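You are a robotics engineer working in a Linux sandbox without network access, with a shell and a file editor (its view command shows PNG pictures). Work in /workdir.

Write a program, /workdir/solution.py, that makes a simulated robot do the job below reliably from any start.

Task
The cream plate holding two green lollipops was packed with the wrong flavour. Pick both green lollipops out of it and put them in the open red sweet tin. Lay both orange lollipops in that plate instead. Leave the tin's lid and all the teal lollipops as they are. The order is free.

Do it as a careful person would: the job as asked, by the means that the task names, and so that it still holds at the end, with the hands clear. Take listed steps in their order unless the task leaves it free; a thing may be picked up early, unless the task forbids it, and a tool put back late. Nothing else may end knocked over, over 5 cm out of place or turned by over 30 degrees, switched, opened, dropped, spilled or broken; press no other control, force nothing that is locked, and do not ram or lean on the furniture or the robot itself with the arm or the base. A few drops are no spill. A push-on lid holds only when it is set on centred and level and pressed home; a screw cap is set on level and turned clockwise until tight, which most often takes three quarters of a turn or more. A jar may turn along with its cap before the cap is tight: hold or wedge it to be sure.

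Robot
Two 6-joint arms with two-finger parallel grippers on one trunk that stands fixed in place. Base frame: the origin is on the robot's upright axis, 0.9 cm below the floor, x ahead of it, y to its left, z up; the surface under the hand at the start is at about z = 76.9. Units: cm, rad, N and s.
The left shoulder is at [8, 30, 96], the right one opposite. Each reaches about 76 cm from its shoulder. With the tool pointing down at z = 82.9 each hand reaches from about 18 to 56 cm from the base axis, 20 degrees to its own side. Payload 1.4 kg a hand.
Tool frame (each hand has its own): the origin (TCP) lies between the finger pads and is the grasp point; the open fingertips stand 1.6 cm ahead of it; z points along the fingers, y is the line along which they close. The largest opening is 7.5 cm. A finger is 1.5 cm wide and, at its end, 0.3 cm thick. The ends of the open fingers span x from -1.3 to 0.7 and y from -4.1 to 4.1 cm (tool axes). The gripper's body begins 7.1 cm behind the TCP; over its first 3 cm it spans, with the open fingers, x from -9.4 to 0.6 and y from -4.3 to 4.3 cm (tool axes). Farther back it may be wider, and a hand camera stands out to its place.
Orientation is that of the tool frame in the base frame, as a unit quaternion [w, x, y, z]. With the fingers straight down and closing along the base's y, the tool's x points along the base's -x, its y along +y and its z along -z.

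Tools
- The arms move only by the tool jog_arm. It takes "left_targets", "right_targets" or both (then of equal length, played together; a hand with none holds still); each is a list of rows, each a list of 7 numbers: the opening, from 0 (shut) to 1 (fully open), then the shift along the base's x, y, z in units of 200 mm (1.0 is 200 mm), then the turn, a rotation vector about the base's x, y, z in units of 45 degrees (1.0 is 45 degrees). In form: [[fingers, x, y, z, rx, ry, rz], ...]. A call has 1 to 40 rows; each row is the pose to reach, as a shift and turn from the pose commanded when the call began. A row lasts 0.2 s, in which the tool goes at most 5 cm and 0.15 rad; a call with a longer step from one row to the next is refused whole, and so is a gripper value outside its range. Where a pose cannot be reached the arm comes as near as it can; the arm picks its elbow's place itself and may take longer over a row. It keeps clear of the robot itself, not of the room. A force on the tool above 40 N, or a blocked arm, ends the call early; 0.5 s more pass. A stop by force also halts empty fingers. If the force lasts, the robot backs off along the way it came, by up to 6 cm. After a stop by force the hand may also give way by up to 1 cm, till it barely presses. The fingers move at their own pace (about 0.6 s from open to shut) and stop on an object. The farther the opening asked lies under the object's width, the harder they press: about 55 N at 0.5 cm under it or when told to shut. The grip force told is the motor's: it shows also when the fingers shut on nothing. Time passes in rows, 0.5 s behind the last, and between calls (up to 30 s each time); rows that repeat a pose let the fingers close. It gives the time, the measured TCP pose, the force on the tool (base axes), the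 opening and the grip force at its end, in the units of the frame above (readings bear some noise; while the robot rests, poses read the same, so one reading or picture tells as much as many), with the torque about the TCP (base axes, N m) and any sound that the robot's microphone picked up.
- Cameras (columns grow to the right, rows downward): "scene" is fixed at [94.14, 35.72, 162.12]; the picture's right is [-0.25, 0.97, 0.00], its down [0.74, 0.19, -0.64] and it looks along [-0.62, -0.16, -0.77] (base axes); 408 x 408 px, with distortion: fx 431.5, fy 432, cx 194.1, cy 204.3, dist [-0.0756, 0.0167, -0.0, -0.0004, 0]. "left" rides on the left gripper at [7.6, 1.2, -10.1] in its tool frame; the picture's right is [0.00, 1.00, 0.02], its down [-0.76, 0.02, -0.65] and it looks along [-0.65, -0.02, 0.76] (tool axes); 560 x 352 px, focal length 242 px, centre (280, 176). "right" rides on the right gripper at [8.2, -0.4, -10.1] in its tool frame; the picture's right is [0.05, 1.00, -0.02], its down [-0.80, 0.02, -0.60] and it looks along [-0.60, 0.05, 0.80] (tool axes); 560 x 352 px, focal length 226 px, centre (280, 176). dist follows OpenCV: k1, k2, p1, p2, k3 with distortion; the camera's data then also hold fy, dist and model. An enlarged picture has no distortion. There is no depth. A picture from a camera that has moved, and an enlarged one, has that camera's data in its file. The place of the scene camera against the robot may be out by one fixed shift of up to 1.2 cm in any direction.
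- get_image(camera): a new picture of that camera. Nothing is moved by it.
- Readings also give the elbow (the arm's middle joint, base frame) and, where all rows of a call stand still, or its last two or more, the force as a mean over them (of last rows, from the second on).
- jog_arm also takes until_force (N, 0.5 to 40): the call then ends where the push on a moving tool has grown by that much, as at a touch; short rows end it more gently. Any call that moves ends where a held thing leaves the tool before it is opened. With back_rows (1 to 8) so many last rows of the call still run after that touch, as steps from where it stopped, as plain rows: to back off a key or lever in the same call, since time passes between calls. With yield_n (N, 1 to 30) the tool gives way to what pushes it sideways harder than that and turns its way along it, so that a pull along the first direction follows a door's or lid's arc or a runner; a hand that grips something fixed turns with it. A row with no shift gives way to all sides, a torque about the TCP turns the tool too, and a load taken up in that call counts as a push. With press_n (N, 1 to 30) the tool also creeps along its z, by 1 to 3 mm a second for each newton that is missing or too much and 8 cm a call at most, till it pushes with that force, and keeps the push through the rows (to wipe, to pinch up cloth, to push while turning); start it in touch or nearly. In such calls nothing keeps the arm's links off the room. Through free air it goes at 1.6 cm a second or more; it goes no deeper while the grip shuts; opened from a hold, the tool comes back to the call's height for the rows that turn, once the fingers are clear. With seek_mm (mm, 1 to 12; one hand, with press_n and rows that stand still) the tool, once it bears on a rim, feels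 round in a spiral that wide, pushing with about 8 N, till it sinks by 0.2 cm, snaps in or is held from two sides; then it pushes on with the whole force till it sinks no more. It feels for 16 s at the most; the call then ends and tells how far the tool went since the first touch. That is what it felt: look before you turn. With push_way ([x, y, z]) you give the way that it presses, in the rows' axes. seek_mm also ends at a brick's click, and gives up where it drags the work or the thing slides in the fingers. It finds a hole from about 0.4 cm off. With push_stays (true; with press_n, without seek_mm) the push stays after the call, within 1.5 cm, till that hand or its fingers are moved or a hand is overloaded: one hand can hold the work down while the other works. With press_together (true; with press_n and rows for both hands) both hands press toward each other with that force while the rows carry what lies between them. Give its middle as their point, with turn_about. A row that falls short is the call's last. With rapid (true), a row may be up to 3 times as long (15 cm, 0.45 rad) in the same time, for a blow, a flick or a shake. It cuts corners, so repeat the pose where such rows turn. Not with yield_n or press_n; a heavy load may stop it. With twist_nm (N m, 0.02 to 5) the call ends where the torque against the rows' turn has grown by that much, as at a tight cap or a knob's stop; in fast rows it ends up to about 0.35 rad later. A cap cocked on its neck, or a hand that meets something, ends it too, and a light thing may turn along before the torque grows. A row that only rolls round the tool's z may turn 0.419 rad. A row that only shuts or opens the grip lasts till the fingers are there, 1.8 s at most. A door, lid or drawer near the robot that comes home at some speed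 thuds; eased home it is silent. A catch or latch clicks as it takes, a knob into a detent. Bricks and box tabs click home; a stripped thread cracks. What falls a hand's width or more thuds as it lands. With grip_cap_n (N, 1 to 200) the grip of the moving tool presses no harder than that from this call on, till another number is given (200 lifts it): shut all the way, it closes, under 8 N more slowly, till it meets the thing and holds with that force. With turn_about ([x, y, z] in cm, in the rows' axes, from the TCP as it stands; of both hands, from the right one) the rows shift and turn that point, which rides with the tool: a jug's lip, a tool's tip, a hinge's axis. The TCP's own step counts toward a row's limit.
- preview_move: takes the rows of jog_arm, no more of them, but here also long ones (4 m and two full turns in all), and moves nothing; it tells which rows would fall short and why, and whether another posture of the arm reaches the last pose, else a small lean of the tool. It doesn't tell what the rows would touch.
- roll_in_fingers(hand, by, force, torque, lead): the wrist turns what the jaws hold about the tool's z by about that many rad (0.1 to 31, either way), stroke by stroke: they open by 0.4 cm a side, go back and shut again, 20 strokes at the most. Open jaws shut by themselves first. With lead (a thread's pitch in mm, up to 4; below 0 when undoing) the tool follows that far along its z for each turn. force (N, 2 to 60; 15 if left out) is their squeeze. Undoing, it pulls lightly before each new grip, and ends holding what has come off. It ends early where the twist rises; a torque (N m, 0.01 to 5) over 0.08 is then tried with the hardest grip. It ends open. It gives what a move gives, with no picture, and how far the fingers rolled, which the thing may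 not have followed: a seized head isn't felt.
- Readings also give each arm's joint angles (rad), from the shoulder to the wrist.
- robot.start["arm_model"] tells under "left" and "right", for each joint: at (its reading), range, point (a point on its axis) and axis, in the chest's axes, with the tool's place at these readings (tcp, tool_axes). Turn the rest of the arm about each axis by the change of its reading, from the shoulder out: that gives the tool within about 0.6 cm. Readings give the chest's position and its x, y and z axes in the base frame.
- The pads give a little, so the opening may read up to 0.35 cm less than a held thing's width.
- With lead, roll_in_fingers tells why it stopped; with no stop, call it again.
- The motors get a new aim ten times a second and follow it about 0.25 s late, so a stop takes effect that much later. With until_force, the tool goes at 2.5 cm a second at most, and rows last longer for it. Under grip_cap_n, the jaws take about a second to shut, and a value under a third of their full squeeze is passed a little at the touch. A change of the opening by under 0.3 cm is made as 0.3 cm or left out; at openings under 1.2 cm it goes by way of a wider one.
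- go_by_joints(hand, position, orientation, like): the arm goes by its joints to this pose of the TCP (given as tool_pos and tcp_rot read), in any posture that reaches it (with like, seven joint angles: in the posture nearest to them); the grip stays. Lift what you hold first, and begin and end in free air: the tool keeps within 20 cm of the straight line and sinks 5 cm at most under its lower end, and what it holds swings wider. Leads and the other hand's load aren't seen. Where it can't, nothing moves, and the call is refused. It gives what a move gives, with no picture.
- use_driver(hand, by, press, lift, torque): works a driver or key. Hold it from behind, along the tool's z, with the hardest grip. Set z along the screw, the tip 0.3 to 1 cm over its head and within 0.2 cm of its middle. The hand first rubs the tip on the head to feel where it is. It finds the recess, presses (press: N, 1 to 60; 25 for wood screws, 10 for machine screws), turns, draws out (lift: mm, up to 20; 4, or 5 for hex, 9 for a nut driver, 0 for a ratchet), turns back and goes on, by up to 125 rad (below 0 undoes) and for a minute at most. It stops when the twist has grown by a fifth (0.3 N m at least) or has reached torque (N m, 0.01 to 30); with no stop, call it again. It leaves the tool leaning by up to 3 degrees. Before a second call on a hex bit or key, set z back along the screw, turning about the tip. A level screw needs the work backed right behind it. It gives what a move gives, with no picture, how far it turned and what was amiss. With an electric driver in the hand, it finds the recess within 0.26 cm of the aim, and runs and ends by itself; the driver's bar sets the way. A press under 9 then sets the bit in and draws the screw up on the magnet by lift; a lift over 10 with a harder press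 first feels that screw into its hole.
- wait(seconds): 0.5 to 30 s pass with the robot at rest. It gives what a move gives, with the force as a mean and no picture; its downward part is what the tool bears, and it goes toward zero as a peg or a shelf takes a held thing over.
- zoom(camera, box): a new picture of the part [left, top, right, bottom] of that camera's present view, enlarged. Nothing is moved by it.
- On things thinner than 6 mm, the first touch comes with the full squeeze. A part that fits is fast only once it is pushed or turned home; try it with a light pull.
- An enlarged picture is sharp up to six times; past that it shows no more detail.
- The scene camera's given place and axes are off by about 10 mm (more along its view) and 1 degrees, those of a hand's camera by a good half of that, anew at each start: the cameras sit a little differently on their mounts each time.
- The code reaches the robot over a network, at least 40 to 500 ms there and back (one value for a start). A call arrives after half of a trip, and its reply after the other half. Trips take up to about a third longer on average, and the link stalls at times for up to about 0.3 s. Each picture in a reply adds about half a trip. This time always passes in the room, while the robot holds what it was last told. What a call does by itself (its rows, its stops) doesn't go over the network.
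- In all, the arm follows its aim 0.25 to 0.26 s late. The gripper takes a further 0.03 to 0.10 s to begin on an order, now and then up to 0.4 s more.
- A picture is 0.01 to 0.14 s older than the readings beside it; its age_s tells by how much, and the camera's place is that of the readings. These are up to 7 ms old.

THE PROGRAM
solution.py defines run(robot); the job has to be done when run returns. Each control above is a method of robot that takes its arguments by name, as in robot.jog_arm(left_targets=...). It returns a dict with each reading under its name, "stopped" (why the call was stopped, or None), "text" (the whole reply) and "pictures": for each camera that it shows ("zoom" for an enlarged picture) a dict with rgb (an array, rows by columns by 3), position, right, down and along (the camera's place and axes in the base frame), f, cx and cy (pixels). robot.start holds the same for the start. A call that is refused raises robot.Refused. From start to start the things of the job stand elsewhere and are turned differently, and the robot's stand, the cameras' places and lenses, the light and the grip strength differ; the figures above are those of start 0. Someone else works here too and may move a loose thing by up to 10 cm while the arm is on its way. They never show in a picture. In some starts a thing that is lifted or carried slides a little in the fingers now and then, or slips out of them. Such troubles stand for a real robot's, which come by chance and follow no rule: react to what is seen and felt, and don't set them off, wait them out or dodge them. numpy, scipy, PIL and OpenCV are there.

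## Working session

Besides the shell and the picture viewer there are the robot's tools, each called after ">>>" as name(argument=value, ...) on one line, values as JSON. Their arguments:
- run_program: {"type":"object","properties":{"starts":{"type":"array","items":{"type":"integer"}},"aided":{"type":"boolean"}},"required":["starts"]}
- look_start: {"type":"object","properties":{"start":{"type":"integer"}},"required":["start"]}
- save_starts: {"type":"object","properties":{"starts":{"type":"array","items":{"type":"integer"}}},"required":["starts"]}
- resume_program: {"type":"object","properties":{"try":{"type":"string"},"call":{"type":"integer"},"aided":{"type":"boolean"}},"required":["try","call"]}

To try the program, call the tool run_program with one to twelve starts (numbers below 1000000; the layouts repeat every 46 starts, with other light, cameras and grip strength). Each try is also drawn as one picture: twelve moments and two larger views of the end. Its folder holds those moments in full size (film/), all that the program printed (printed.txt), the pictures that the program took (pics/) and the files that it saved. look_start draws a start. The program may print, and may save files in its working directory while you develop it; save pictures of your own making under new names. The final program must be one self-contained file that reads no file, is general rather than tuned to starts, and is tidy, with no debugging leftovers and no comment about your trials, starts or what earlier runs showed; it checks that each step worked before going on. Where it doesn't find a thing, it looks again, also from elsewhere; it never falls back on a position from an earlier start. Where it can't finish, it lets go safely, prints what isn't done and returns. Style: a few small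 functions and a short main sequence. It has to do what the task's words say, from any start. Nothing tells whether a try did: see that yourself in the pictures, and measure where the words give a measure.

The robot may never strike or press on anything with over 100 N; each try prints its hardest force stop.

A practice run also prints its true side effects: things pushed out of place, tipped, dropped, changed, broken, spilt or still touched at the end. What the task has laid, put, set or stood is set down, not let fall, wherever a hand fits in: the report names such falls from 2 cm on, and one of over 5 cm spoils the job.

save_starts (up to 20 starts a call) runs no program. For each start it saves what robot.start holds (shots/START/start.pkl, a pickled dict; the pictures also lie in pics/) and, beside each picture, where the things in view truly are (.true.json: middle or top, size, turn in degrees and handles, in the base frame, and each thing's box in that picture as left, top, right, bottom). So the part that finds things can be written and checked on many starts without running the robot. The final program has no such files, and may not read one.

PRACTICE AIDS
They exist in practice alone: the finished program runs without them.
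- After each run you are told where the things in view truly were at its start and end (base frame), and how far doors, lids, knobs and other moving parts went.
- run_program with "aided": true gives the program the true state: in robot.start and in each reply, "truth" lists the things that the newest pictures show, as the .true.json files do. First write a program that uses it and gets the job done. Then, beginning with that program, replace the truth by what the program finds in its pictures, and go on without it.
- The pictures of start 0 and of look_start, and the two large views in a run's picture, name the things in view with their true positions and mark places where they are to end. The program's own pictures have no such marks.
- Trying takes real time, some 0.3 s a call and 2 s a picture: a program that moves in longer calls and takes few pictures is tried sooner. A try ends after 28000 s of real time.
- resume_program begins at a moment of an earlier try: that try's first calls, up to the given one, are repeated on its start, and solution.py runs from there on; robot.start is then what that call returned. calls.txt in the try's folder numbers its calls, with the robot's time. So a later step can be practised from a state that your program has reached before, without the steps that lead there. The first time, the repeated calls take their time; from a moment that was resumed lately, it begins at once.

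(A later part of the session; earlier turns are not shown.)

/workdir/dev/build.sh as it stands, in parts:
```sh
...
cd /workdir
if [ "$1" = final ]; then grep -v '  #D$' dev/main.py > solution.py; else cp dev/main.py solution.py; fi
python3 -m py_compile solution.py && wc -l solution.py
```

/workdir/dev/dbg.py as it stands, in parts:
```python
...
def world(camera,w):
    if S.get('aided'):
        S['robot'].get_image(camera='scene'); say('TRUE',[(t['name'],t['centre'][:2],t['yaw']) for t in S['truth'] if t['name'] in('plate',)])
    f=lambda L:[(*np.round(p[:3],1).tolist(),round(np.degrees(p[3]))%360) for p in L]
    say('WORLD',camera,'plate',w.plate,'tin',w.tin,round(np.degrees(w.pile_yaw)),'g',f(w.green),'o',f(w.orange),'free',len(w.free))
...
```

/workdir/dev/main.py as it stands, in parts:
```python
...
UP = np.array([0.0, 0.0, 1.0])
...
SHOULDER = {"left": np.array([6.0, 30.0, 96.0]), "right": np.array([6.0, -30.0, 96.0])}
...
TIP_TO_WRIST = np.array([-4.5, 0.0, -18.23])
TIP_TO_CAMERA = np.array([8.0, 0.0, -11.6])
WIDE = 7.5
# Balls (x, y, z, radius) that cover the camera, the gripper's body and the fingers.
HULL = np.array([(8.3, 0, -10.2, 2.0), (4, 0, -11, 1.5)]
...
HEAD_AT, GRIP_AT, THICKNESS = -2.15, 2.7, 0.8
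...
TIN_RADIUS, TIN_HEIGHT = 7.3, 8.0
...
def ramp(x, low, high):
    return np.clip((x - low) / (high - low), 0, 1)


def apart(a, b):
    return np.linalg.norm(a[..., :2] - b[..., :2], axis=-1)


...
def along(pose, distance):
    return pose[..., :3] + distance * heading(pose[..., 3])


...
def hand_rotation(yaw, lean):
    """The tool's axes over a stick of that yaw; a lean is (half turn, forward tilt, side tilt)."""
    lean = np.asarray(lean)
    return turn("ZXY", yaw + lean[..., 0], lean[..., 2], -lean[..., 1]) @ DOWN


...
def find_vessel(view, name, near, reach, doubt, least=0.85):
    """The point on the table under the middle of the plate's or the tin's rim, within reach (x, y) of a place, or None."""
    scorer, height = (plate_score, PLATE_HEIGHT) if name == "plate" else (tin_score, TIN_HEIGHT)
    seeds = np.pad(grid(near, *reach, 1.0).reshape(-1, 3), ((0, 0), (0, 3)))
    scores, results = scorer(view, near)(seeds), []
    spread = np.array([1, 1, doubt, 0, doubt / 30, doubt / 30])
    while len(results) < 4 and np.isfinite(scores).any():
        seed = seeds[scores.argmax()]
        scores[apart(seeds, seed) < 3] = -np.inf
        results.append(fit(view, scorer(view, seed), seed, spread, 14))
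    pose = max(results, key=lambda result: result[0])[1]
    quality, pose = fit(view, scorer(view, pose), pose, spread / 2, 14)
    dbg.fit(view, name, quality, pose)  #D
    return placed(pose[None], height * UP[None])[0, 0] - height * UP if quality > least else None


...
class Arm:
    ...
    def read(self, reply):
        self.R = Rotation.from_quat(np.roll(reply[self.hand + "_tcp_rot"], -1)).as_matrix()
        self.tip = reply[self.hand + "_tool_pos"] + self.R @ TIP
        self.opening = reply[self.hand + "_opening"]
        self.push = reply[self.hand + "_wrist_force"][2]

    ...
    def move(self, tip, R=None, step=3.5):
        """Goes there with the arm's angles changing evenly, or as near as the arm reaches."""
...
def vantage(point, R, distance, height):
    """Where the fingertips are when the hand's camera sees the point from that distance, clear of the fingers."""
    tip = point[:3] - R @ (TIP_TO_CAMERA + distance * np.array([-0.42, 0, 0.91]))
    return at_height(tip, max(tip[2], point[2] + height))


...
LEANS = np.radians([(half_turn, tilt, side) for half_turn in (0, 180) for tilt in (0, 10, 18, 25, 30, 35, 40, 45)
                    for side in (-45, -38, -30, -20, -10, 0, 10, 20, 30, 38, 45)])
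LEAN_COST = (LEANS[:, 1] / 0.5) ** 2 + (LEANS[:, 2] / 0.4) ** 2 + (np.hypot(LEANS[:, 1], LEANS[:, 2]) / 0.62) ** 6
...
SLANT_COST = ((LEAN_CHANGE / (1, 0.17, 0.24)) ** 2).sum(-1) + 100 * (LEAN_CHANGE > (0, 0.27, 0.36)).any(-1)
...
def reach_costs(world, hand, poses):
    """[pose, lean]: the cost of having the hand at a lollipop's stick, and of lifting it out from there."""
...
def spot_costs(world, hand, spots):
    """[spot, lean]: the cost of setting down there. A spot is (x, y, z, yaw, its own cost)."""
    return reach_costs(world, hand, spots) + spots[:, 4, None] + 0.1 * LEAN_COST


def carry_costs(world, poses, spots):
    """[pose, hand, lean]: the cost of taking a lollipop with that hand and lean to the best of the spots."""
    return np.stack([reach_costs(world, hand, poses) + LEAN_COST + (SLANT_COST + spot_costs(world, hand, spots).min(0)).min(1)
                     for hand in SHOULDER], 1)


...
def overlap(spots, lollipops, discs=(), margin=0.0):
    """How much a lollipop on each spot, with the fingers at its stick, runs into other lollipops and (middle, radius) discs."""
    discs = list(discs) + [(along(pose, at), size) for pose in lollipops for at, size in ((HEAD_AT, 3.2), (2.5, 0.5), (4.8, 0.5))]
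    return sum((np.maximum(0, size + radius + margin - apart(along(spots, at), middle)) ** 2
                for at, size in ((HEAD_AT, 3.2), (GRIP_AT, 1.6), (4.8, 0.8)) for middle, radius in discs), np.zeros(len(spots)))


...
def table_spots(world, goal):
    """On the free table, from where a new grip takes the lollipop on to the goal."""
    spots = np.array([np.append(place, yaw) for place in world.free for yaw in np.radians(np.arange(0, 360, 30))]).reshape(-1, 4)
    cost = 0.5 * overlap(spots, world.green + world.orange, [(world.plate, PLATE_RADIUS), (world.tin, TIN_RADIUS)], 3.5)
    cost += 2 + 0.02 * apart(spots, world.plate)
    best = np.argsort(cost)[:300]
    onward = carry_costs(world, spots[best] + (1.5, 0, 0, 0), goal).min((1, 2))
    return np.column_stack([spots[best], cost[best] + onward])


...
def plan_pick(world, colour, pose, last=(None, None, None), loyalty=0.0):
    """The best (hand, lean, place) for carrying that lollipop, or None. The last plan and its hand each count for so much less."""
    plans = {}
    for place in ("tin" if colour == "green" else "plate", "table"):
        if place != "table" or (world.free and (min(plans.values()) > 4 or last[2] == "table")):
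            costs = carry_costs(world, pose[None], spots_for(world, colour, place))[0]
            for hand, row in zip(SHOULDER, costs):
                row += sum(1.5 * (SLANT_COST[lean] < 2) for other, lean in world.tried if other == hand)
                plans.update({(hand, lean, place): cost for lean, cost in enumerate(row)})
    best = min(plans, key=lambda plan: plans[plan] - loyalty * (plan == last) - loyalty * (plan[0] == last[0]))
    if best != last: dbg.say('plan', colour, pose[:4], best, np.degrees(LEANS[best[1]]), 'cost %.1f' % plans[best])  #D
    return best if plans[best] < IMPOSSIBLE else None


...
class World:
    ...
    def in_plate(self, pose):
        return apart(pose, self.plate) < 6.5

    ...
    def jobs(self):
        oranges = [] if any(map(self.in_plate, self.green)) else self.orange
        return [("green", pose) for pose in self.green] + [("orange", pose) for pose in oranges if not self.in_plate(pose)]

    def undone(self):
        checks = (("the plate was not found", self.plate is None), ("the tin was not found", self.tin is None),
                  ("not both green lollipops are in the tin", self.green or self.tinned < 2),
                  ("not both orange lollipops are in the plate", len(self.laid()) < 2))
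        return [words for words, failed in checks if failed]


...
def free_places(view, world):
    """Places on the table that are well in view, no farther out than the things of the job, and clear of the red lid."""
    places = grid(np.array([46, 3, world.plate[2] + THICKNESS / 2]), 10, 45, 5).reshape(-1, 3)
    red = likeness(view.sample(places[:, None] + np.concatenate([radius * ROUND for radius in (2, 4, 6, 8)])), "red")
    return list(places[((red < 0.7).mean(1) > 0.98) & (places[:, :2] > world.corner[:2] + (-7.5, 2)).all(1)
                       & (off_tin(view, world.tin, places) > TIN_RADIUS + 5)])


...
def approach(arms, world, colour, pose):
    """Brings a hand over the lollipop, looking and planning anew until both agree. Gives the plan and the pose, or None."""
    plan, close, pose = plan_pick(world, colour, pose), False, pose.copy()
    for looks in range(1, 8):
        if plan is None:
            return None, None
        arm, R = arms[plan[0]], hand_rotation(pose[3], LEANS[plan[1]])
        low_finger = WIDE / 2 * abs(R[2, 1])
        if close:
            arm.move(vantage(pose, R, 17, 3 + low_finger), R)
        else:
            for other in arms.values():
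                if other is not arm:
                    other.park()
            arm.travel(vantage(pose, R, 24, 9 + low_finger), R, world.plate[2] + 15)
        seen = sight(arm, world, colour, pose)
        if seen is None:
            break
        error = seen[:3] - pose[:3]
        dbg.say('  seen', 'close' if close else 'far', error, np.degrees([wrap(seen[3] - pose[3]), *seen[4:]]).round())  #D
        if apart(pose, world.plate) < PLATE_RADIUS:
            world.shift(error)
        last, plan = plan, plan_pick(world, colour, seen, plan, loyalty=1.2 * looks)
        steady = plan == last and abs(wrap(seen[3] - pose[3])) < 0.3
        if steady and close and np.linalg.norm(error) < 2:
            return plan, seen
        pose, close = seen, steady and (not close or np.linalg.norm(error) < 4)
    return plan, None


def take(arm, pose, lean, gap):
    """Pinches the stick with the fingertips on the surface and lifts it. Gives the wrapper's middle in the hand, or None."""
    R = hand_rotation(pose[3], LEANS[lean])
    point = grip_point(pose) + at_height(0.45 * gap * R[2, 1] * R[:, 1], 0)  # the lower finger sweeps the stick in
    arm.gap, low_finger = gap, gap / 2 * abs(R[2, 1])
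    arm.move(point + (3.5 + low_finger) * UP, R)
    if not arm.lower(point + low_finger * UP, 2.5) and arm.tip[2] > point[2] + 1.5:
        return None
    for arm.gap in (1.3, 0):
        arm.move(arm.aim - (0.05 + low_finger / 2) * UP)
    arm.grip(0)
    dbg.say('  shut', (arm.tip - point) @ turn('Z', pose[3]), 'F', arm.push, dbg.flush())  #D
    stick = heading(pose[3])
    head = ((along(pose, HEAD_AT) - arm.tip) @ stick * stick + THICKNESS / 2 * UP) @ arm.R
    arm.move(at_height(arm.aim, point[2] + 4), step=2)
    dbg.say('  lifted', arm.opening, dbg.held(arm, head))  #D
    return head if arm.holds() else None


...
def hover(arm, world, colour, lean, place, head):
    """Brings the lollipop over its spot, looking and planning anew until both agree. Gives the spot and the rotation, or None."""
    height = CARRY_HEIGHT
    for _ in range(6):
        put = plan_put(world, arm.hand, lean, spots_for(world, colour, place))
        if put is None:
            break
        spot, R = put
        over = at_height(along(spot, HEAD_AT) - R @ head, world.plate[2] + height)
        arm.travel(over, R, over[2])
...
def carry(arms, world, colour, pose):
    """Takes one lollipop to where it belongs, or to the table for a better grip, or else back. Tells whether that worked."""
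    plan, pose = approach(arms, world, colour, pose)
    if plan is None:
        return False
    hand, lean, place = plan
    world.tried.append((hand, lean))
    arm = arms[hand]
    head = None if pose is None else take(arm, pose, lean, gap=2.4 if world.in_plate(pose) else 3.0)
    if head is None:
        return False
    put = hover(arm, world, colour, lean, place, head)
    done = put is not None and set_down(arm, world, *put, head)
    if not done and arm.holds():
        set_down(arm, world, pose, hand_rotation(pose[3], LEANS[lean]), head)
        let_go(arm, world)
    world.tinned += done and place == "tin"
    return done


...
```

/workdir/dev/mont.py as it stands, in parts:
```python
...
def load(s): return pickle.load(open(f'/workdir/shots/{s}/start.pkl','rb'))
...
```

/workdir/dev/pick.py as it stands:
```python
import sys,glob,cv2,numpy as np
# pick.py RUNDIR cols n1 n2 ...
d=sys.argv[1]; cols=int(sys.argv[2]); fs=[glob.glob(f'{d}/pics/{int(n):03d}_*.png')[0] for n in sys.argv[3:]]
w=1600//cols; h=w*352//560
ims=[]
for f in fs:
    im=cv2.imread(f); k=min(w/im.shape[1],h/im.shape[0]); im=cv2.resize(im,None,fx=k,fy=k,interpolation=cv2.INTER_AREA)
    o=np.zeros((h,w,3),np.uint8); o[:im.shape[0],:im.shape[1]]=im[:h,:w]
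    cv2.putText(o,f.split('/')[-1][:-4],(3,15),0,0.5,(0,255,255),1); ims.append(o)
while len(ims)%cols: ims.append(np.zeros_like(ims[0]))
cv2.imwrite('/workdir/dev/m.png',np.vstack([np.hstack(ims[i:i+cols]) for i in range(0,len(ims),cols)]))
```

```bash
cd /workdir && cut -c1-220 runs/018_start70/log.txt | head -170
```

```text
   14 camera error [ 0.94  0.   -0.48]
   26 camera error [0.1  0.49 0.33]
   30 TRUE [('plate', [47.5, 11.8], 25.0)]
   30 WORLD scene plate [48.15 12.65 76.1 ] tin [49.36 37.08 76.15] 180 g [(49.5, 15.2, 76.9, 117), (44.9, 13.0, 76.9, 106)] o [(58.6, -13.5, 76.9, 288), (43.6, -10.1, 76.9, 220)] free 43
   30 plan green [49.54 15.2  76.93  2.04] ('left', 93, 'tin') [180.   0.   0.] cost 0.0
   40   seen far [-0.36 -0.5   0.32] [-3. -4.  0.]
   42   seen close [ 0.19 -0.22  0.22] [ 0. -3. -1.]
   55   shut [0.05 0.21 0.14] F 4.6 1.9/0.1/0.5 1.7/0.2/1.9 1.2/0.1/1.2 0.7/0.1/1.7 0.2/0.0/1.1 0.2/0.1/3.2 0.2/0.0/6.6
   56   lifted 0.19 | true-head [-0.04 -0.37  0.05] yaw 115.0 tilt 6 on plate [1.51 0.15 3.8 ]
   60   scene tin [ 0.05 -0.05  0.08] q 1.37
   60   aim 16.0 [-0.31  0.03 -0.41] q 1.15
   60   pale 0.96
   62   aim 11.5 [ 0.3  -0.19 -0.15] q 1.25
   62   pale 0.97
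   62   over yaw 180 lean [180.   0.   0.] cost 0.0 | true-head [0.19 0.14 0.07] yaw -179.0 tilt 6 in tin [ 1.45  0.34 11.2 ]
   71   down [ 0.   -0.07  0.54] 0.19 4.7/0.1/3.0 3.7/0.1/1.1 2.7/0.0/1.9 1.7/0.0/1.6 1.3/0.1/3.7 0.7/0.1/1.0 0.5/0.1/1.9 | true-head [0.12 0.33 0.07] yaw -179.0 tilt 6 in tin [1.65 0.24 4.9 ]
   78 TRUE [('plate', [48.0, 12.1], 23.0)]
   78 WORLD scene plate [48.41 12.1  76.03] tin [49.18 36.21 76.1 ] 180 g [(45.2, 12.3, 76.8, 106)] o [(58.4, -14.4, 76.8, 288), (43.4, -11.0, 76.9, 220)] free 54
   78 plan green [45.22 12.26 76.85  1.84] ('left', 93, 'tin') [180.   0.   0.] cost 0.0
   86   seen far [-0.11  0.65  0.5 ] [-2. -2.  4.]
   88   seen close [ 0.07 -0.35  0.1 ] [ 0. -2.  4.]
   99   shut [0.05 0.19 0.17] F 8.2 2.9/0.4/0.1 2.0/0.1/2.1 1.1/0.0/2.3 0.6/0.1/1.4 0.2/0.1/2.3 0.2/0.1/4.8 0.2/0.1/8.1
  101   lifted 0.19 | true-head [-0.13 -0.42  0.2 ] yaw 105.0 tilt 14 on plate [-3.74 -1.98  4.2 ]
  105   scene tin [ 0.05 -0.04  0.09] q 1.33
  105   aim 16.0 [-0.32 -0.11 -0.46] q 1.10
  105   pale 0.86
  108   aim 11.5 [ 0.27 -0.02  0.01] q 1.25
  108   pale 0.86
  108   over yaw 180 lean [180.   0.   0.] cost 0.0 | true-head [0.24 0.18 0.24] yaw -179.0 tilt 15 in tin [ 1.45  0.44 11.7 ]
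  115   down [0.11 0.01 0.47] 0.19 4.7/0.0/1.4 3.7/0.1/0.6 2.7/0.0/2.0 1.8/0.0/1.3 1.3/0.0/2.1 0.7/0.1/2.2 0.5/0.1/0.6 | true-head [0.1  0.28 0.32] yaw -179.0 tilt 15 in tin [1.65 0.44 6.  ]
  123 TRUE [('plate', [48.6, 12.3], 22.0)]
  123 WORLD scene plate [48.9  12.49 76.15] tin [48.97 36.35 76.16] 180 g [] o [(58.3, -14.3, 76.9, 288), (43.3, -10.8, 77.0, 220)] free 54
  123 plan orange [ 58.29 -14.27  76.94   5.03] ('right', 114, 'plate') [180.  18. -10.] cost 0.8
  132   seen far [3.06 1.01 1.16] [ 2. -1.  5.]
  132 plan orange [ 61.36 -13.26  78.1    5.07] ('right', 91, 'plate') [180.   0. -20.] cost 0.9
  137   seen far [-1.18  0.47  0.2 ] [ 1. -0.  5.]
  140   seen close [-0.6   0.02 -0.15] [0. 1. 5.]
  151   shut [0.03 0.21 0.95] F 5.9 4.0/0.1/-0.2 3.3/0.1/0.6 2.4/0.2/2.1 1.3/0.0/2.3 0.9/0.0/1.2 0.8/0.1/2.7 0.7/0.1/5.8
  152   lifted 0.0 | true-head [-0.86 -1.29 -3.8 ] yaw -70.0 tilt 0
  152 MISS 1
  160 TRUE [('plate', [48.6, 12.3], 22.0)]
  160 WORLD scene plate [48.9  12.49 76.16] tin [48.95 36.36 76.13] 180 g [] o [(59.3, -13.9, 76.9, 290), (43.3, -10.8, 77.0, 220)] free 54
  160 plan orange [ 43.33 -10.84  76.97   3.84] ('left', 92, 'plate') [180.   0. -10.] cost 0.4
  170   seen far [-1.13  0.31  0.47] [-1.  1. -5.]
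  173   seen close [ 0.26 -0.05 -0.47] [-0.  1. -4.]
  185   shut [ 0.02  0.49 -0.01] F 4.8 2.1/0.0/-0.3 1.5/0.1/1.8 0.9/0.1/1.9 0.3/0.1/1.1 0.1/0.0/3.5 0.1/0.0/4.5 0.0/0.0/5.3
  186   lifted 0.15 | true-head [-0.21 -0.    0.02] yaw -139.0 tilt 2
  196   scene plate [ 0.01 -0.02  0.01] q 1.58
  199   over yaw 45 lean [180.   0. -10.] cost 0.0 | true-head [-0.03 -0.39 -0.1 ] yaw 47.0 tilt 6 on plate [-2.97  1.03  6.1 ]
  209   down [-0.7   0.35  1.5 ] 0.15 4.7/0.2/1.2 4.1/0.4/2.4 2.9/0.1/1.3 2.0/0.1/1.1 1.0/0.0/1.2 0.8/0.1/3.0 0.8/0.1/5.8 | true-head [-0.04 -0.42 -0.24] yaw 47.0 tilt 5 on plate [-3.37  1.33  1.8 ]
  220 TRUE [('plate', [48.6, 12.4], 22.0)]
  220 WORLD scene plate [48.9  12.51 76.15] tin [48.95 36.36 76.14] 180 g [] o [(47.3, 15.2, 77.0, 44), (59.3, -13.9, 76.9, 291)] free 54
  220 plan orange [ 59.3  -13.91  76.94   5.07] ('right', 113, 'plate') [180.  18. -20.] cost 1.6
  229   seen far [2.1  0.83 1.75] [ 2. -2.  5.]
  231   seen close [-0.18  0.3  -0.32] [-0. -2.  5.]
  242   shut [0.1  0.45 0.49] F 5.7 3.0/0.1/1.2 2.0/0.1/1.5 1.1/0.0/0.8 1.0/0.1/1.5 0.3/0.1/2.6 0.3/0.1/4.1 0.3/0.0/4.7
  244   lifted 0.0 | true-head [-2.1  -0.92 -3.84] yaw -70.0 tilt 0
  244 MISS 1
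  252 TRUE [('plate', [48.6, 12.4], 22.0)]
  252 WORLD scene plate [48.89 12.51 76.15] tin [48.96 36.35 76.15] 180 g [] o [(47.3, 15.2, 77.0, 44), (59.6, -13.5, 76.9, 291)] free 54
  252 plan orange [ 59.56 -13.49  76.92   5.07] ('right', 91, 'plate') [180.   0. -20.] cost 2.4
  261   seen far [1.5  1.53 1.86] [ 3. -1.  3.]
  263   seen close [ 0.01 -0.01 -0.58] [0. 1. 4.]
  274   shut [0.12 0.25 0.98] F 4.9 4.0/0.0/-0.4 3.4/0.2/1.6 2.3/0.0/2.5 1.4/0.2/1.9 0.8/0.1/2.5 0.8/0.1/3.6 0.8/0.2/5.4
  275   lifted 0.0 | true-head [-1.18 -1.51 -3.72] yaw -61.0 tilt 0
  275 MISS 2
  282 TRUE [('plate', [48.6, 12.4], 22.0)]
  282 WORLD scene plate [48.89 12.51 76.14] tin [48.95 36.36 76.13] 180 g [] o [(47.3, 15.2, 77.0, 44), (60.6, -13.1, 76.9, 299)] free 54
  282 plan orange [ 60.63 -13.08  76.95   5.23] ('right', 18, 'plate') [ 0. 10. 20.] cost 2.6
  293   seen far [1.64 0.74 1.99] [ 2. -4.  3.]
  294   seen close [ 0.33 -0.81 -0.42] [-1. -4.  2.]
  306   shut [0.03 0.17 0.25] F 4.3 2.6/0.2/0.8 2.3/0.2/1.3 1.3/0.1/1.5 0.8/0.1/1.6 0.4/0.1/0.5 0.1/0.0/3.4 0.0/0.0/5.3
  307   lifted 0.15 | true-head [-2.5   0.06 -1.75] yaw -62.0 tilt 3
  312   scene plate [ 0.07 -0.01  0.03] q 1.55
  314   over yaw 300 lean [ 0. 10. 30.] cost 1.7 | true-head [-0.41 -1.7  -2.31] yaw -63.0 tilt 10 on plate [1.92 1.22 4.9 ]
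  324   down [-0.48 -0.2   3.21] 0.15 6.7/0.3/1.3 5.4/0.1/1.1 4.4/0.0/0.7 3.7/0.2/2.0 3.4/0.4/3.8 3.3/0.9/5.9 | true-head [-0.26 -1.81 -2.48] yaw -62.0 tilt 5 on plate [1.59 1.2  1.2 ]
  336 TRUE [('plate', [48.6, 11.8], 28.0)]
  336 WORLD scene plate [48.93 12.   76.16] tin [48.96 36.35 76.15] 180 g [] o [(51.2, 11.2, 77.0, 297), (46.6, 14.1, 77.0, 49)] free 54
```

```bash
cd /workdir && python3 dev/pick.py runs/018_start77 3 103 171 175 && python3 - <<'E'
import pickle
for t,n,q,j,sh in pickle.load(open('runs/018_start77/fits.pkl','rb')):
    if sh[:2]==(352,560) and n=='green': print(round(t),round(q,2),end=' | ')
E
```

```text
40 1.27 | 40 1.24 | 43 1.19 | 43 1.11 | 82 1.11 | 82 1.05 | 85 1.13 | 85 1.14 | 140 1.23 | 142 1.27 | 209 1.47 | 214 1.49 | 216 1.64 | 264 0.66 | 264 0.66 | 340 0.67 | 340 0.66 | 402 0.68 | 402 0.67 | 418 0.61 | 434 1.21 | 440 1.09 | 440 0.23 | 440 0.21 | 440 0.29 | 458 1.21 | 464 0.65 | 464 0.65 | 481 1.22 | 485 1.15 | 488 1.12 | 529 1.58 | 529 1.16 | 532 1.18 | 532 1.22 | 594 1.58 | 595 1.64 | 
```

View /workdir/dev/m.png

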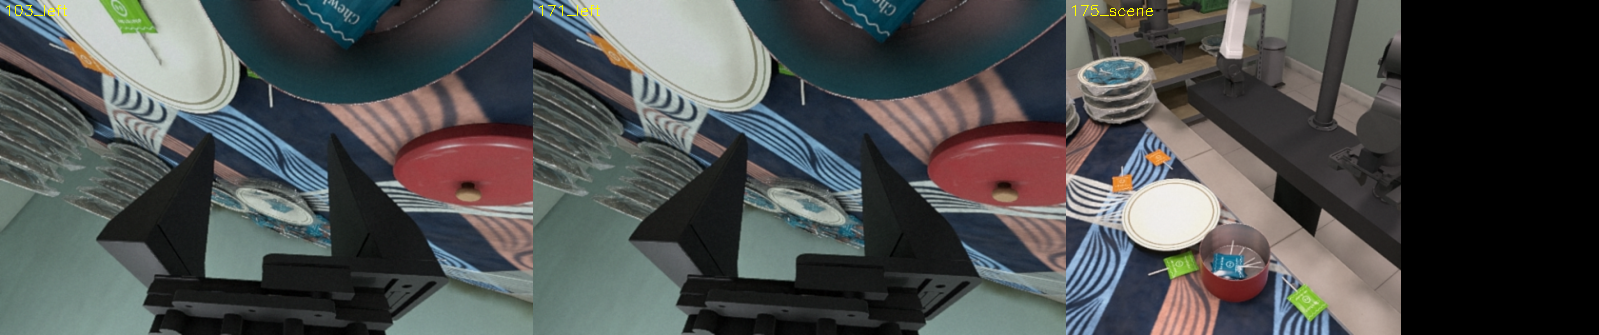

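```bash
cd /workdir && cp dev/main.py dev/main_v4.py && python3 - <<'E'
s=open('dev/main.py').read()
def rep(a,b):
    global s
    assert s.count(a)==1,(a,s.count(a))
    s=s.replace(a,b)
rep('''TIP_TO_CAMERA = np.array([8.0, 0.0, -11.6])
''','''TIP_TO_CAMERA = np.array([8.0, 0.0, -11.6])
GAZE = np.array([-0.42, 0.0, 0.91])
''')
rep('distance * np.array([-0.42, 0, 0.91]))','distance * GAZE)')
rep('''def carry_costs(world, poses, spots):
    """[pose, hand, lean]: the cost of taking a lollipop with that hand and lean to the best of the spots."""
    return np.stack([reach_costs(world, hand, poses) + LEAN_COST + (SLANT_COST + spot_costs(world, hand, spots).min(0)).min(1)
                     for hand in SHOULDER], 1)
''','''def sight_costs(world, poses):
    """[pose, lean]: the cost of having the tin between the hand's camera and a lollipop's wrapper."""
    rays = hand_rotation(poses[:, 3, None], LEANS) @ GAZE
    points = along(poses, HEAD_AT)[:, None] - np.arange(4, 18, 2)[:, None, None, None] * rays
    depth = np.minimum(TIN_RADIUS - apart(points, world.tin), world.tin[2] + TIN_HEIGHT - points[..., 2])
    return 15 * ramp(depth.max(0), -1.5, 0.5)


def carry_costs(world, poses, spots):
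    """[pose, hand, lean]: the cost of taking a lollipop with that hand and lean to the best of the spots."""
    costs = [reach_costs(world, hand, poses) + (SLANT_COST + spot_costs(world, hand, spots).min(0)).min(1)
             for hand in SHOULDER]
    return np.stack(costs, 1) + sight_costs(world, poses)[:, None] + LEAN_COST
''')
rep('''    for arm.gap in (1.3, 0):
        arm.move(arm.aim - (0.05 + low_finger / 2) * UP)
''','''    for narrower in (1.3, 0):
        arm.gap = narrower
        arm.move(arm.aim - (0.05 + low_finger / 2) * UP)
''')
open('dev/main.py','w').write(s)
E
cat dev/t12.py; cat dev/build.sh; awk 'length>120 && !/#D$/ {print FILENAME": "FNR": "length}' dev/main.py
```

```text
import sys,numpy as np,time
sys.path.insert(0,'/workdir/dev'); import truth, main as M, dbg
dbg.say=lambda *a:None
for s in range(36):
    S=truth.sort(truth.things(s)); st=truth.load(s); w=M.World()
    P=lambda t:np.array([*t['centre'],np.radians(t['yaw']),0,0])
    w.plate=M.at_height(np.array(S['plate']['centre']),S['table']); w.tin=M.at_height(np.array(S['tin']['centre']),S['table']); w.pile_yaw=np.pi
    w.green=[P(t) for t in S['green']]; w.orange=[P(t) for t in S['orange']]
    w.corner=np.minimum(np.min([t[:2] for t in [w.plate,w.tin]+w.orange],0),(99,-30))
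    w.free=M.free_places(M.View(st['pictures']['scene']),w); line=f'{s:2d} free {len(w.free):2d}'
    for c,L in (('green',w.green),('orange',w.orange)):
        for p in L:
            pl=M.plan_pick(w,c,p)
            if pl is None: line+=' | NONE'; continue
            sp=M.spots_for(w,c,pl[2]); cost=M.carry_costs(w,p[None],sp)[0][['left','right'].index(pl[0]),pl[1]]; put=M.plan_put(w,pl[0],pl[1],sp)
            line+=' | %s %s %s %.1f'%(pl[0][0],'/'.join('%d'%round(x) for x in np.degrees(M.LEANS[pl[1]])),pl[2] if pl[2]!='table' else 'T(%d,%d)'%tuple(put[0][:2]),cost)
    print(line)
#!/bin/bash
# build.sh debug|final
cd /workdir
if [ "$1" = final ]; then grep -v '  #D$' dev/main.py > solution.py; else cp dev/main.py solution.py; fi
python3 -m py_compile solution.py && wc -l solution.py
dev/main.py: 282: 123
dev/main.py: 535: 128
dev/main.py: 536: 130
dev/main.py: 538: 128
dev/main.py: 551: 129
dev/main.py: 565: 131
dev/main.py: 613: 123
dev/main.py: 631: 121
dev/main.py: 691: 124
dev/main.py: 721: 125
dev/main.py: 764: 130
dev/main.py: 825: 125
```

```bash
cd /workdir && python3 - <<'E'
s=open('dev/main.py').read()
def rep(a,b):
    global s
    assert s.count(a)==1,(a,s.count(a))
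    s=s.replace(a,b)
rep('''"""The point on the table under the middle of the plate's or the tin's rim, within reach (x, y) of a place, or None."""''',
    '''"""The point on the table under the plate's or the tin's middle, within reach (x, y) of a place, or None."""''')
rep('''    """How much a lollipop on each spot, with the fingers at its stick, runs into other lollipops and (middle, radius) discs."""
    discs = list(discs) + [(along(pose, at), size) for pose in lollipops for at, size in ((HEAD_AT, 3.2), (2.5, 0.5), (4.8, 0.5))]
    return sum((np.maximum(0, size + radius + margin - apart(along(spots, at), middle)) ** 2
                for at, size in ((HEAD_AT, 3.2), (GRIP_AT, 1.6), (4.8, 0.8)) for middle, radius in discs), np.zeros(len(spots)))
''','''    """How much a lollipop held at each spot runs into other lollipops and (middle, radius) discs."""
    discs = list(discs) + [(along(pose, at), size) for pose in lollipops
                           for at, size in ((HEAD_AT, 3.2), (2.5, 0.5), (4.8, 0.5))]
    total = np.zeros(len(spots))
    for at, size in ((HEAD_AT, 3.2), (GRIP_AT, 1.6), (4.8, 0.8)):
        for middle, radius in discs:
            total += np.maximum(0, size + radius + margin - apart(along(spots, at), middle)) ** 2
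    return total
''')
rep('''    spots = np.array([np.append(place, yaw) for place in world.free for yaw in np.radians(np.arange(0, 360, 30))]).reshape(-1, 4)
''','''    yaws = np.radians(np.arange(0, 360, 30))
    spots = np.array([np.append(place, yaw) for place in world.free for yaw in yaws]).reshape(-1, 4)
''')
rep('''"""The best (hand, lean, place) for carrying that lollipop, or None. The last plan and its hand each count for so much less."""''',
    '''"""The best (hand, lean, place) for that lollipop, or None. The last plan and its hand each cost loyalty less."""''')
rep('''        oranges = [] if any(map(self.in_plate, self.green)) else self.orange
        return [("green", pose) for pose in self.green] + [("orange", pose) for pose in oranges if not self.in_plate(pose)]
''','''        jobs = [("green", pose) for pose in self.green]
        if not any(map(self.in_plate, self.green)):
            jobs += [("orange", pose) for pose in self.orange if not self.in_plate(pose)]
        return jobs
''')
rep('''"""Places on the table that are well in view, no farther out than the things of the job, and clear of the red lid."""''',
    '''"""Places on the table that are well in view, among the things of the job and clear of the red lid."""''')
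rep('''"""Brings a hand over the lollipop, looking and planning anew until both agree. Gives the plan and the pose, or None."""''',
    '''"""Brings a hand over the lollipop, looking and planning until both agree. Gives the plan and the pose seen."""''')
rep('''"""Pinches the stick with the fingertips on the surface and lifts it. Gives the wrapper's middle in the hand, or None."""''',
    '''"""Pinches the stick off the surface and lifts it. Gives the wrapper's middle in the hand, or None."""''')
rep('''"""Brings the lollipop over its spot, looking and planning anew until both agree. Gives the spot and the rotation, or None."""''',
    '''"""Brings the lollipop over its spot, looking and planning until both agree. Gives spot and rotation, or None."""''')
rep('''"""Takes one lollipop to where it belongs, or to the table for a better grip, or else back. Tells whether that worked."""''',
    '''"""Takes a lollipop to where it belongs or to the table for a better grip, or else back. Tells if it got there."""''')
rep('"not both green lollipops are in the tin"','"not both green lollipops are known to be in the tin"')
open('dev/main.py','w').write(s)
E
awk 'length>120 && !/#D$/ {print FILENAME": "FNR": "length}' dev/main.py
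sed 's/main as M/main_v4 as M/' dev/t12.py > /tmp/t12old.py; (python3 /tmp/t12old.py > /tmp/old.txt &) ; time python3 dev/t12.py > /tmp/new.txt; sleep 5; diff /tmp/old.txt /tmp/new.txt; cat /tmp/new.txt
```

```text
 0 free 52 | l 180/0/0 tin 0.0 | l 180/0/0 tin 0.0 | l 0/18/10 plate 0.8 | l 180/10/10 plate 0.4
 1 free 42 | l 180/0/10 tin 0.2 | l 180/0/20 tin 1.2 | r 0/10/10 plate 2.1 | r 180/10/-20 plate 2.2
 2 free 34 | r 0/0/10 T(56,-37) 3.4 | r 0/10/0 T(56,-37) 3.5 | r 0/0/0 plate 0.1 | r 0/18/10 plate 0.8
 3 free 51 | r 0/30/20 T(41,8) 6.8 | r 0/30/10 T(41,3) 5.3 | r 0/10/-10 plate 0.4 | r 0/25/-10 plate 1.3
 4 free 44 | l 180/0/0 tin 0.0 | l 180/0/0 tin 0.0 | r 0/0/0 plate 0.1 | r 0/25/-10 plate 1.5
 5 free 48 | r 0/0/0 T(51,-32) 3.3 | r 0/0/0 T(51,-32) 3.3 | r 180/0/0 plate 0.0 | r 0/30/0 plate 1.7
 6 free 41 | l 0/25/-10 T(51,28) 4.0 | r 0/10/0 T(36,-27) 4.3 | r 0/18/10 plate 0.8 | r 180/0/0 plate 0.0
 7 free 25 | l 0/30/-10 T(51,38) 5.3 | l 0/30/-20 T(46,33) 6.5 | r 180/10/0 plate 0.1 | r 0/18/20 plate 2.6
 8 free 48 | r 180/0/10 tin 1.7 | r 180/0/20 tin 1.7 | r 0/18/0 plate 0.6 | r 180/0/0 plate 0.0
 9 free 39 | r 0/10/10 T(36,-12) 5.6 | r 0/18/0 T(36,-12) 5.3 | r 180/0/0 plate 0.0 | r 180/0/0 plate 0.0
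10 free 33 | l 0/30/-10 T(46,28) 5.1 | r 0/10/0 T(51,-32) 5.3 | r 0/10/-10 plate 0.3 | r 180/18/0 plate 0.5
11 free 40 | r 180/18/0 tin 0.8 | r 180/10/10 tin 0.5 | r 180/0/0 plate 0.0 | r 0/10/0 plate 0.3
12 free 51 | l 180/0/-10 tin 0.5 | l 0/10/10 T(36,8) 2.7 | l 180/10/10 plate 0.3 | r 180/0/-10 plate 0.8
13 free 38 | r 180/0/10 tin 1.0 | r 180/0/10 tin 1.0 | r 0/0/0 plate 0.1 | r 0/10/0 plate 0.1
14 free 30 | l 180/18/-20 tin 2.8 | l 180/18/-10 tin 1.5 | r 180/0/0 plate 0.0 | r 180/10/0 plate 0.1
15 free 49 | l 180/0/0 tin 0.0 | l 180/0/0 tin 0.0 | r 180/0/-10 plate 0.2 | r 180/0/-10 plate 0.2
16 free 39 | l 0/25/-10 T(46,28) 4.1 | l 0/25/-20 T(41,28) 5.3 | r 180/0/0 plate 0.0 | r 0/10/10 plate 0.3
17 free 38 | l 180/10/-10 tin 0.8 | l 180/10/0 tin 0.3 | r 0/10/10 plate 0.6 | r 180/10/-10 plate 0.5
18 free 35 | l 0/25/20 T(41,33) 5.2 | l 0/25/10 T(41,33) 4.1 | r 180/0/0 plate 0.0 | r 0/18/0 plate 0.5
19 free 57 | l 0/18/0 T(36,23) 2.9 | l 0/18/0 T(36,23) 3.0 | l 0/0/10 plate 0.2 | r 0/18/10 plate 1.6
20 free 32 | l 180/25/-10 tin 3.3 | l 180/25/0 tin 2.3 | r 180/18/-10 plate 0.8 | r 0/25/10 plate 1.9
21 free 63 | l 180/0/0 tin 0.0 | l 180/0/0 tin 0.0 | l 180/0/0 plate 0.0 | l 180/0/20 plate 1.3
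22 free 46 | l 0/10/-10 T(41,-12) 3.4 | l 0/10/-10 T(41,-12) 3.4 | l 0/10/-10 plate 0.3 | r 180/35/0 plate 3.0
23 free 56 | r 0/18/0 T(36,13) 3.6 | r 0/18/0 T(36,13) 3.6 | r 0/18/-10 plate 0.8 | r 180/0/0 plate 0.0
24 free 53 | l 180/0/0 tin 0.0 | l 180/0/0 tin 0.0 | l 180/0/-10 plate 0.3 | r 180/10/-10 plate 0.4
25 free 51 | l 0/25/0 T(36,8) 3.6 | l 0/25/-10 T(36,8) 4.0 | l 180/18/10 plate 0.7 | r 180/18/-10 plate 0.7
26 free 41 | l 180/0/-20 tin 1.6 | l 180/10/-10 tin 0.8 | r 0/0/0 plate 0.2 | r 180/0/-38 plate 5.1
27 free 64 | l 180/0/0 tin 0.0 | l 180/0/0 tin 0.0 | l 0/0/0 plate 0.1 | l 0/35/0 plate 3.0
28 free 38 | l 180/0/10 tin 0.7 | l 180/0/30 tin 4.3 | r 180/25/0 plate 1.4 | r 180/10/-10 plate 1.5
29 free 56 | l 180/0/0 tin 0.0 | l 180/0/0 tin 0.0 | l 180/0/0 plate 0.1 | r 0/10/10 plate 0.4
30 free 25 | r 0/25/30 T(46,-12) 10.6 | r 0/25/20 T(46,-12) 7.7 | r 0/18/-10 plate 1.4 | r 0/35/20 plate 5.9
31 free 44 | l 0/18/0 T(46,38) 3.3 | l 0/18/-10 T(46,38) 3.6 | r 180/0/0 plate 0.0 | r 180/0/0 plate 0.0
32 free 19 | l 180/0/30 tin 4.4 | r 180/0/30 tin 7.1 | r 0/10/-10 plate 0.4 | r 0/0/20 plate 0.9
33 free 46 | r 180/0/10 tin 2.0 | r 180/0/20 tin 2.1 | r 180/0/-10 plate 0.2 | r 0/18/10 plate 0.7
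34 free 58 | l 0/10/0 T(36,8) 2.8 | l 0/18/0 T(36,8) 2.9 | l 180/10/0 plate 0.1 | l 180/25/20 plate 2.4
35 free 45 | l 180/18/-20 tin 3.3 | l 180/18/-10 tin 1.8 | r 0/18/0 plate 0.6 | r 0/18/-10 plate 0.7
real	1m28.188s
user	1m23.607s
sys	0m3.560s
```

```bash
cd /workdir && dev/build.sh debug && sed -n 88,97p runs/018_start77/calls.txt | cut -c1-150
```

```text
881 solution.py
88 126.8 s jog_arm
89 127.8 s jog_arm
90 127.8 s get_image
91 129.4 s zoom
92 130.1 s zoom
93 130.9 s zoom
94 131.7 s zoom
95 132.5 s get_image
96 137.8 s jog_arm
97 138.6 s jog_arm
```

>>> resume_program(try="018_start77", call=94, aided=true)

```text
start 77: the program ran to its end; ended at 578 s after 385 calls; force stops 0; side effects: none; picture: runs/019_start77/film.png
truly, at the start (base frame, cm): lollipop middle [48.6, 1.4, 76.6], turned -12.0 degrees; tin top [43.4, 20.5, 76.0], turned -91.0 degrees; lollipop middle [47.6, -3.8, 76.6], turned -11.0 degrees; lollipop middle [37.9, -23.2, 76.0], turned 97.0 degrees; plate middle [46.6, -0.9, 77.3], turned -101.0 degrees; lollipop middle [51.0, -22.4, 76.0], turned -113.0 degrees; lollipop middle [43.6, 21.9, 79.6], turned 139.0 degrees; sweet tin middle [43.4, 20.5, 79.6], turned -91.0 degrees; lollipop middle [43.7, 19.1, 78.8], turned -136.0 degrees; lollipop middle [43.2, 21.2, 78.0], turned 159.0 degrees; lollipop middle [43.3, 19.7, 77.2], turned -156.0 degrees; lollipop middle [43.1, 20.5, 76.4], turned 179.0 degrees; lid middle [66.9, 34.3, 77.7], turned -43.0 degrees
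truly, at the end (base frame, cm): lollipop middle [42.0, 20.9, 81.1], turned -169.0 degrees; lollipop middle [42.1, 21.0, 80.3], turned -170.0 degrees; lollipop middle [43.3, -0.6, 76.6], turned 92.0 degrees; plate middle [46.6, -1.1, 77.3], turned -106.0 degrees; lollipop middle [48.3, -3.1, 76.5], turned -108.0 degrees; lollipop gift pack middle [35.8, -59.2, 89.6], turned 1.0 degrees; lollipop gift pack middle [35.8, -58.9, 85.6], turned -174.0 degrees; lollipop gift pack middle [35.7, -58.5, 81.6], turned -4.0 degrees; sweet tin middle [42.9, 21.0, 79.6], turned -91.0 degrees; lollipop middle [43.2, 22.3, 79.5], turned 138.0 degrees; lollipop gift pack middle [35.7, -58.4, 77.6], turned -174.0 degrees; lollipop middle [43.3, 19.5, 78.7], turned -137.0 degrees; lollipop middle [42.8, 21.7, 77.9], turned 159.0 degrees; lollipop middle [42.8, 20.1, 77.1], turned -156.0 degrees; lollipop middle [42.6, 21.0, 76.3], turned 179.0 degrees
Done.
t 574.9
```

```bash
cd /workdir && cut -c1-200 runs/019_start77/log.txt | grep -v "TRUE\|pale\|aim\|scene tin"
```

```text
  138 camera error [-0.15  0.7   0.55]
  150 camera error [-0.95 -0.24  0.24]
  154 WORLD scene plate [47.59  0.55 75.8 ] tin [44.4  21.65 75.56] 190 g [(55.0, 13.2, 76.6, 347), (48.1, -2.1, 76.6, 353)] o [(38.7, -21.2, 76.6, 97), (51.6, -20.9, 76.6, 247)] free 38
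  154 plan green [55.   13.15 76.61 -0.23] ('left', 29, 'table') [ 0. 18. 20.] cost 11.1
  164   seen far [-1.15 -0.58 -1.77] [-2.  0. -1.]
  164 plan green [53.85 12.57 74.84 -0.26] ('left', 25, 'table') [  0.  18. -20.] cost 23.3
  170 MISS 1
  176 WORLD scene plate [47.59  0.55 75.8 ] tin [44.4  21.67 75.57] 190 g [(55.0, 13.2, 76.6, 347), (48.1, -2.1, 76.5, 353)] o [(38.7, -21.2, 76.6, 97), (51.6, -20.9, 76.6, 247)] free 38
  176 plan green [48.06 -2.15 76.54 -0.12] ('left', 38, 'table') [ 0. 25.  0.] cost 6.2
  186   seen far [-0.67 -0.3  -1.22] [ 0.  1. -2.]
  189   seen close [ 0.41 -0.07  0.4 ] [-2.  3. -4.]
  200   shut [0.4  0.02 0.53] F 2.9 2.7/0.4/0.9 1.7/0.0/0.7 1.4/0.1/-0.1 1.3/0.4/2.2 0.8/0.4/1.7 0.6/0.4/3.4 0.5/0.3/5.7
  201   lifted 0.17 | true-head [-0.39 -1.05 -0.17] yaw -7.0 tilt 3 on plate [-2.63 -1.04  3.  ]
  212   over yaw 270 lean [ 0. 25. 10.] cost 5.3 | true-head [-0.13  0.29  0.28] yaw -87.0 tilt 16
  220   down [-0.45 -0.07  1.19] 0.17 5.1/0.2/1.9 4.2/0.1/2.7 3.2/0.0/1.7 2.2/0.1/1.2 1.2/0.0/2.6 0.6/0.0/2.9 0.5/0.1/8.2 | true-head [-0.17  0.44  0.34] yaw -87.0 tilt 13
  230 WORLD scene plate [47.47 -0.21 74.99] tin [44.17 21.28 74.84] 190 g [(54.8, 12.8, 75.8, 347), (36.6, 34.0, 75.8, 272)] o [(38.5, -21.5, 75.8, 97), (51.3, -21.3, 75.8, 247)] free 37
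  230 plan green [54.75 12.81 75.82 -0.23] ('left', 29, 'table') [ 0. 18. 20.] cost 19.2
  239   seen far [-0.95 -0.24 -0.78] [-2.  1. -2.]
  239 plan green [53.8  12.57 75.04 -0.26] ('left', 25, 'table') [  0.  18. -20.] cost 34.1
  246 MISS 1
  251 WORLD scene plate [47.47 -0.22 74.98] tin [44.16 21.29 74.84] 190 g [(54.7, 12.8, 75.8, 347), (36.6, 33.9, 75.7, 272)] o [(38.5, -21.5, 75.8, 97), (51.3, -21.3, 75.8, 247)] free 37
  251 plan green [36.56 33.94 75.74  4.75] ('left', 93, 'tin') [180.   0.   0.] cost 0.0
  260   seen far [-1.9  -1.79 -0.2 ] [-1. -1. -3.]
  262   seen close [0.25 0.23 0.1 ] [ 1. -3. -4.]
  271   shut [ 0.11 -1.11  0.22] F 9.3 3.6/0.4/0.5 2.7/0.1/2.7 1.8/0.0/2.5 1.2/0.1/2.1 0.7/0.0/1.6 0.2/0.0/4.6 0.2/0.1/8.4
  272   lifted 0.17 | true-head [0.07 0.75 0.16] yaw -87.0 tilt 1
  281   over yaw 190 lean [180.   0.   0.] cost 0.0 | true-head [ 0.46 -0.2   0.07] yaw -169.0 tilt 4 in tin [ 1.21  0.41 12.1 ]
  292   down [-0.37  0.08  0.98] 0.17 4.2/0.1/2.2 3.2/0.0/1.0 2.2/0.1/1.1 1.2/0.0/2.0 0.8/0.1/3.8 0.7/0.1/4.1 0.6/0.1/4.7 | true-head [ 0.45 -0.12 -0.01] yaw -169.0 tilt 3 in tin [1.41 0.41 4.7 ]
  300 WORLD scene plate [46.62 -0.81 74.77] tin [43.31 20.69 74.61] 190 g [(53.9, 12.2, 75.6, 347)] o [(37.6, -22.1, 75.6, 97), (50.4, -21.9, 75.5, 247)] free 37
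  300 plan green [53.9  12.21 75.59  6.06] ('left', 29, 'table') [ 0. 18. 20.] cost 10.0
  309   seen far [ 0.15  0.46 -0.86] [-3. -1. -3.]
  309 plan green [54.05 12.67 74.73 -0.28] ('left', 30, 'table') [ 0. 18. 30.] cost 12.0
  315   seen far [0.21 0.29 0.06] [-2. -0. -6.]
  315 plan green [54.26 12.96 74.79 -0.31] ('left', 25, 'table') [  0.  18. -20.] cost 23.3
  322 MISS 1
  328 WORLD scene plate [46.62 -0.81 74.78] tin [43.3  20.69 74.6 ] 190 g [(53.9, 12.2, 75.6, 347)] o [(37.6, -22.1, 75.6, 97), (50.4, -21.9, 75.5, 247)] free 37
  328 plan orange [ 37.62 -22.14  75.6    1.7 ] ('right', 93, 'plate') [180.   0.   0.] cost 0.0
  338   seen far [ 0.11 -0.83 -0.21] [-1. -0. -1.]
  341   seen close [ 2.16 -3.97  0.06] [-0. -1.  1.]
  346   seen far [ 1.33 -2.54  0.27] [ 3. -0. -1.]
  348   seen close [ 0.15 -0.16  0.12] [ 0. -0. -2.]
  359   shut [0.07 0.44 0.01] F 6.2 2.9/0.1/1.6 1.9/0.1/1.9 1.4/0.1/2.8 0.9/0.0/1.7 0.4/0.1/1.1 0.1/0.0/4.0 0.0/0.0/6.0
  360   lifted 0.17 | true-head [ 0.07 -0.03 -0.  ] yaw 99.0 tilt 0
  365   scene plate [-0.06 -0.1  -0.14] q 1.70
  367   over yaw 105 lean [180.   0.   0.] cost 0.0 | true-head [ 0.04  0.08 -0.13] yaw 106.0 tilt 1 on plate [-2.81 -1.17  6.1 ]
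  377   down [-0.5  -0.58  1.36] 0.19 5.0/0.1/1.2 4.0/0.1/1.4 3.0/0.2/3.6 2.1/0.1/1.4 1.3/0.2/2.4 1.2/0.3/3.8 1.0/0.4/6.4 | true-head [ 0.04 -0.   -0.25] yaw 105.0 tilt 3 on plate [-3.14 -1.78  1.3 ]
  388 WORLD scene plate [46.41 -0.94 74.82] tin [43.33 20.7  74.64] 190 g [(53.9, 12.3, 75.7, 347)] o [(43.1, -0.7, 75.6, 100), (50.4, -21.8, 75.6, 247)] free 37
  388 plan green [53.92 12.25 75.66  6.06] ('left', 29, 'table') [ 0. 18. 20.] cost 10.1
  398   seen far [-0.08  0.36 -0.66] [-2.  1. -1.]
  398 plan green [53.84 12.61 74.99 -0.25] ('left', 30, 'table') [ 0. 18. 30.] cost 12.3
  404   seen far [ 0.26  0.28 -0.07] [-2.  0. -4.]
  404 plan green [54.1  12.9  74.92 -0.29] ('left', 26, 'table') [  0.  18. -10.] cost 22.6
  411 MISS 1
  416 WORLD scene plate [46.41 -0.93 74.82] tin [43.33 20.69 74.63] 190 g [(53.9, 12.2, 75.6, 347)] o [(43.1, -0.7, 75.6, 100), (50.4, -21.8, 75.6, 247)] free 37
  416 plan orange [ 50.45 -21.82  75.58   4.31] ('right', 104, 'plate') [180.  10.   0.] cost 0.1
  425   seen far [ 0.43 -0.06 -0.39] [-0.  1. -1.]
  427   seen close [ 0.07 -0.11  0.13] [ 1.  1. -1.]
  437   shut [ 0.01 -0.58  0.53] F 9.2 2.8/0.3/1.6 2.1/0.3/2.4 1.1/0.0/1.5 0.6/0.0/2.9 0.6/0.0/4.0 0.6/0.0/4.9 0.6/0.0/7.3
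  438   lifted 0.17 | true-head [-0.17 -0.22  0.02] yaw -112.0 tilt 1
  442   scene plate [-0.13 -0.18 -0.12] q 1.58
  444   over yaw 255 lean [180.  10.   0.] cost 0.0 | true-head [-0.05 -0.31 -0.13] yaw -104.0 tilt 1 on plate [2.52 0.49 5.4 ]
  455   down [-0.55 -0.35  0.98] 0.17 4.1/0.2/1.4 3.1/0.2/1.3 2.1/0.1/0.8 1.2/0.0/1.4 0.8/0.1/2.5 0.7/0.0/4.0 0.7/0.1/4.7 | true-head [-0.13 -0.38 -0.14] yaw -104.0 tilt 1 on plate [2.22 0.19 1.  ]
  464 WORLD scene plate [46.41 -0.94 74.82] tin [43.35 20.71 74.66] 190 g [(53.9, 12.2, 75.6, 347)] o [(42.9, -0.8, 75.6, 95), (47.9, -3.3, 75.6, 255)] free 37
  464 plan green [53.92 12.24 75.64 -0.22] ('left', 29, 'table') [ 0. 18. 20.] cost 10.0
  474   seen far [ 0.05  0.38 -0.83] [-2.  0. -1.]
  474 plan green [53.96 12.62 74.81 -0.26] ('left', 30, 'table') [ 0. 18. 30.] cost 12.4
  480   seen far [0.2  0.32 0.06] [-2.  0. -4.]
  483   seen close [ 0.3 -0.1  0.4] [ 1.  1. -3.]
  496   shut [0.37 0.12 0.72] F 7.3 2.3/0.2/2.2 1.4/0.2/3.1 0.9/0.3/3.9 0.8/0.4/4.3 0.7/0.4/4.2 0.7/0.4/5.5 0.7/0.4/5.9
  498   lifted 0.15 | true-head [-0.72 -1.64 -0.41] yaw -4.0 tilt 5
  508   over yaw 270 lean [ 0. 18. 30.] cost 4.2 | true-head [-1.09  0.44  0.65] yaw -79.0 tilt 10
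  518   down [-0.49  0.09  0.56] 0.15 3.2/0.1/2.5 2.1/0.2/1.9 1.1/0.1/3.3 0.7/0.1/3.0 0.3/0.0/4.6 0.1/0.5/4.3 0.0/0.9/6.1 | true-head [-0.6  0.6  0.3] yaw -84.0 tilt 4
  528 WORLD scene plate [46.37 -0.55 74.81] tin [42.74 21.13 74.64] 190 g [(35.5, 34.0, 75.6, 275)] o [(42.8, -0.3, 75.6, 92), (47.8, -3.1, 75.6, 252)] free 37
  528 plan green [35.47 33.98 75.55  4.81] ('left', 93, 'tin') [180.   0.   0.] cost 0.0
  537   seen far [-1.05 -1.19 -0.04] [-0. -2. -2.]
  539   seen close [0.26 0.16 0.13] [-0. -2. -2.]
  549   shut [ 0.12 -1.26  0.24] F 9.2 3.7/0.3/1.7 2.7/0.1/2.2 1.7/0.0/3.2 1.2/0.0/1.2 0.8/0.1/3.0 0.3/0.1/2.6 0.3/0.1/7.5
  550   lifted 0.19 | true-head [0.16 0.96 0.12] yaw -84.0 tilt 3
  557   over yaw 190 lean [180.   0.   0.] cost 0.0 | true-head [ 0.61 -0.06  0.08] yaw -168.0 tilt 3 in tin [ 1.4   0.55 11.9 ]
  568   down [-0.69  0.14  0.93] 0.19 4.3/0.1/1.4 3.3/0.0/0.1 2.3/0.0/0.9 1.3/0.0/1.8 0.8/0.1/2.0 0.6/0.1/3.0 0.6/0.2/4.2 | true-head [ 0.6  -0.1   0.02] yaw -168.0 tilt 2 in tin [1.2  0.35 5.5 ]
  575 WORLD scene plate [46.41 -0.64 74.85] tin [42.78 21.05 74.67] 190 g [] o [(42.9, -0.3, 75.7, 92), (47.8, -3.2, 75.6, 252)] free 37
```

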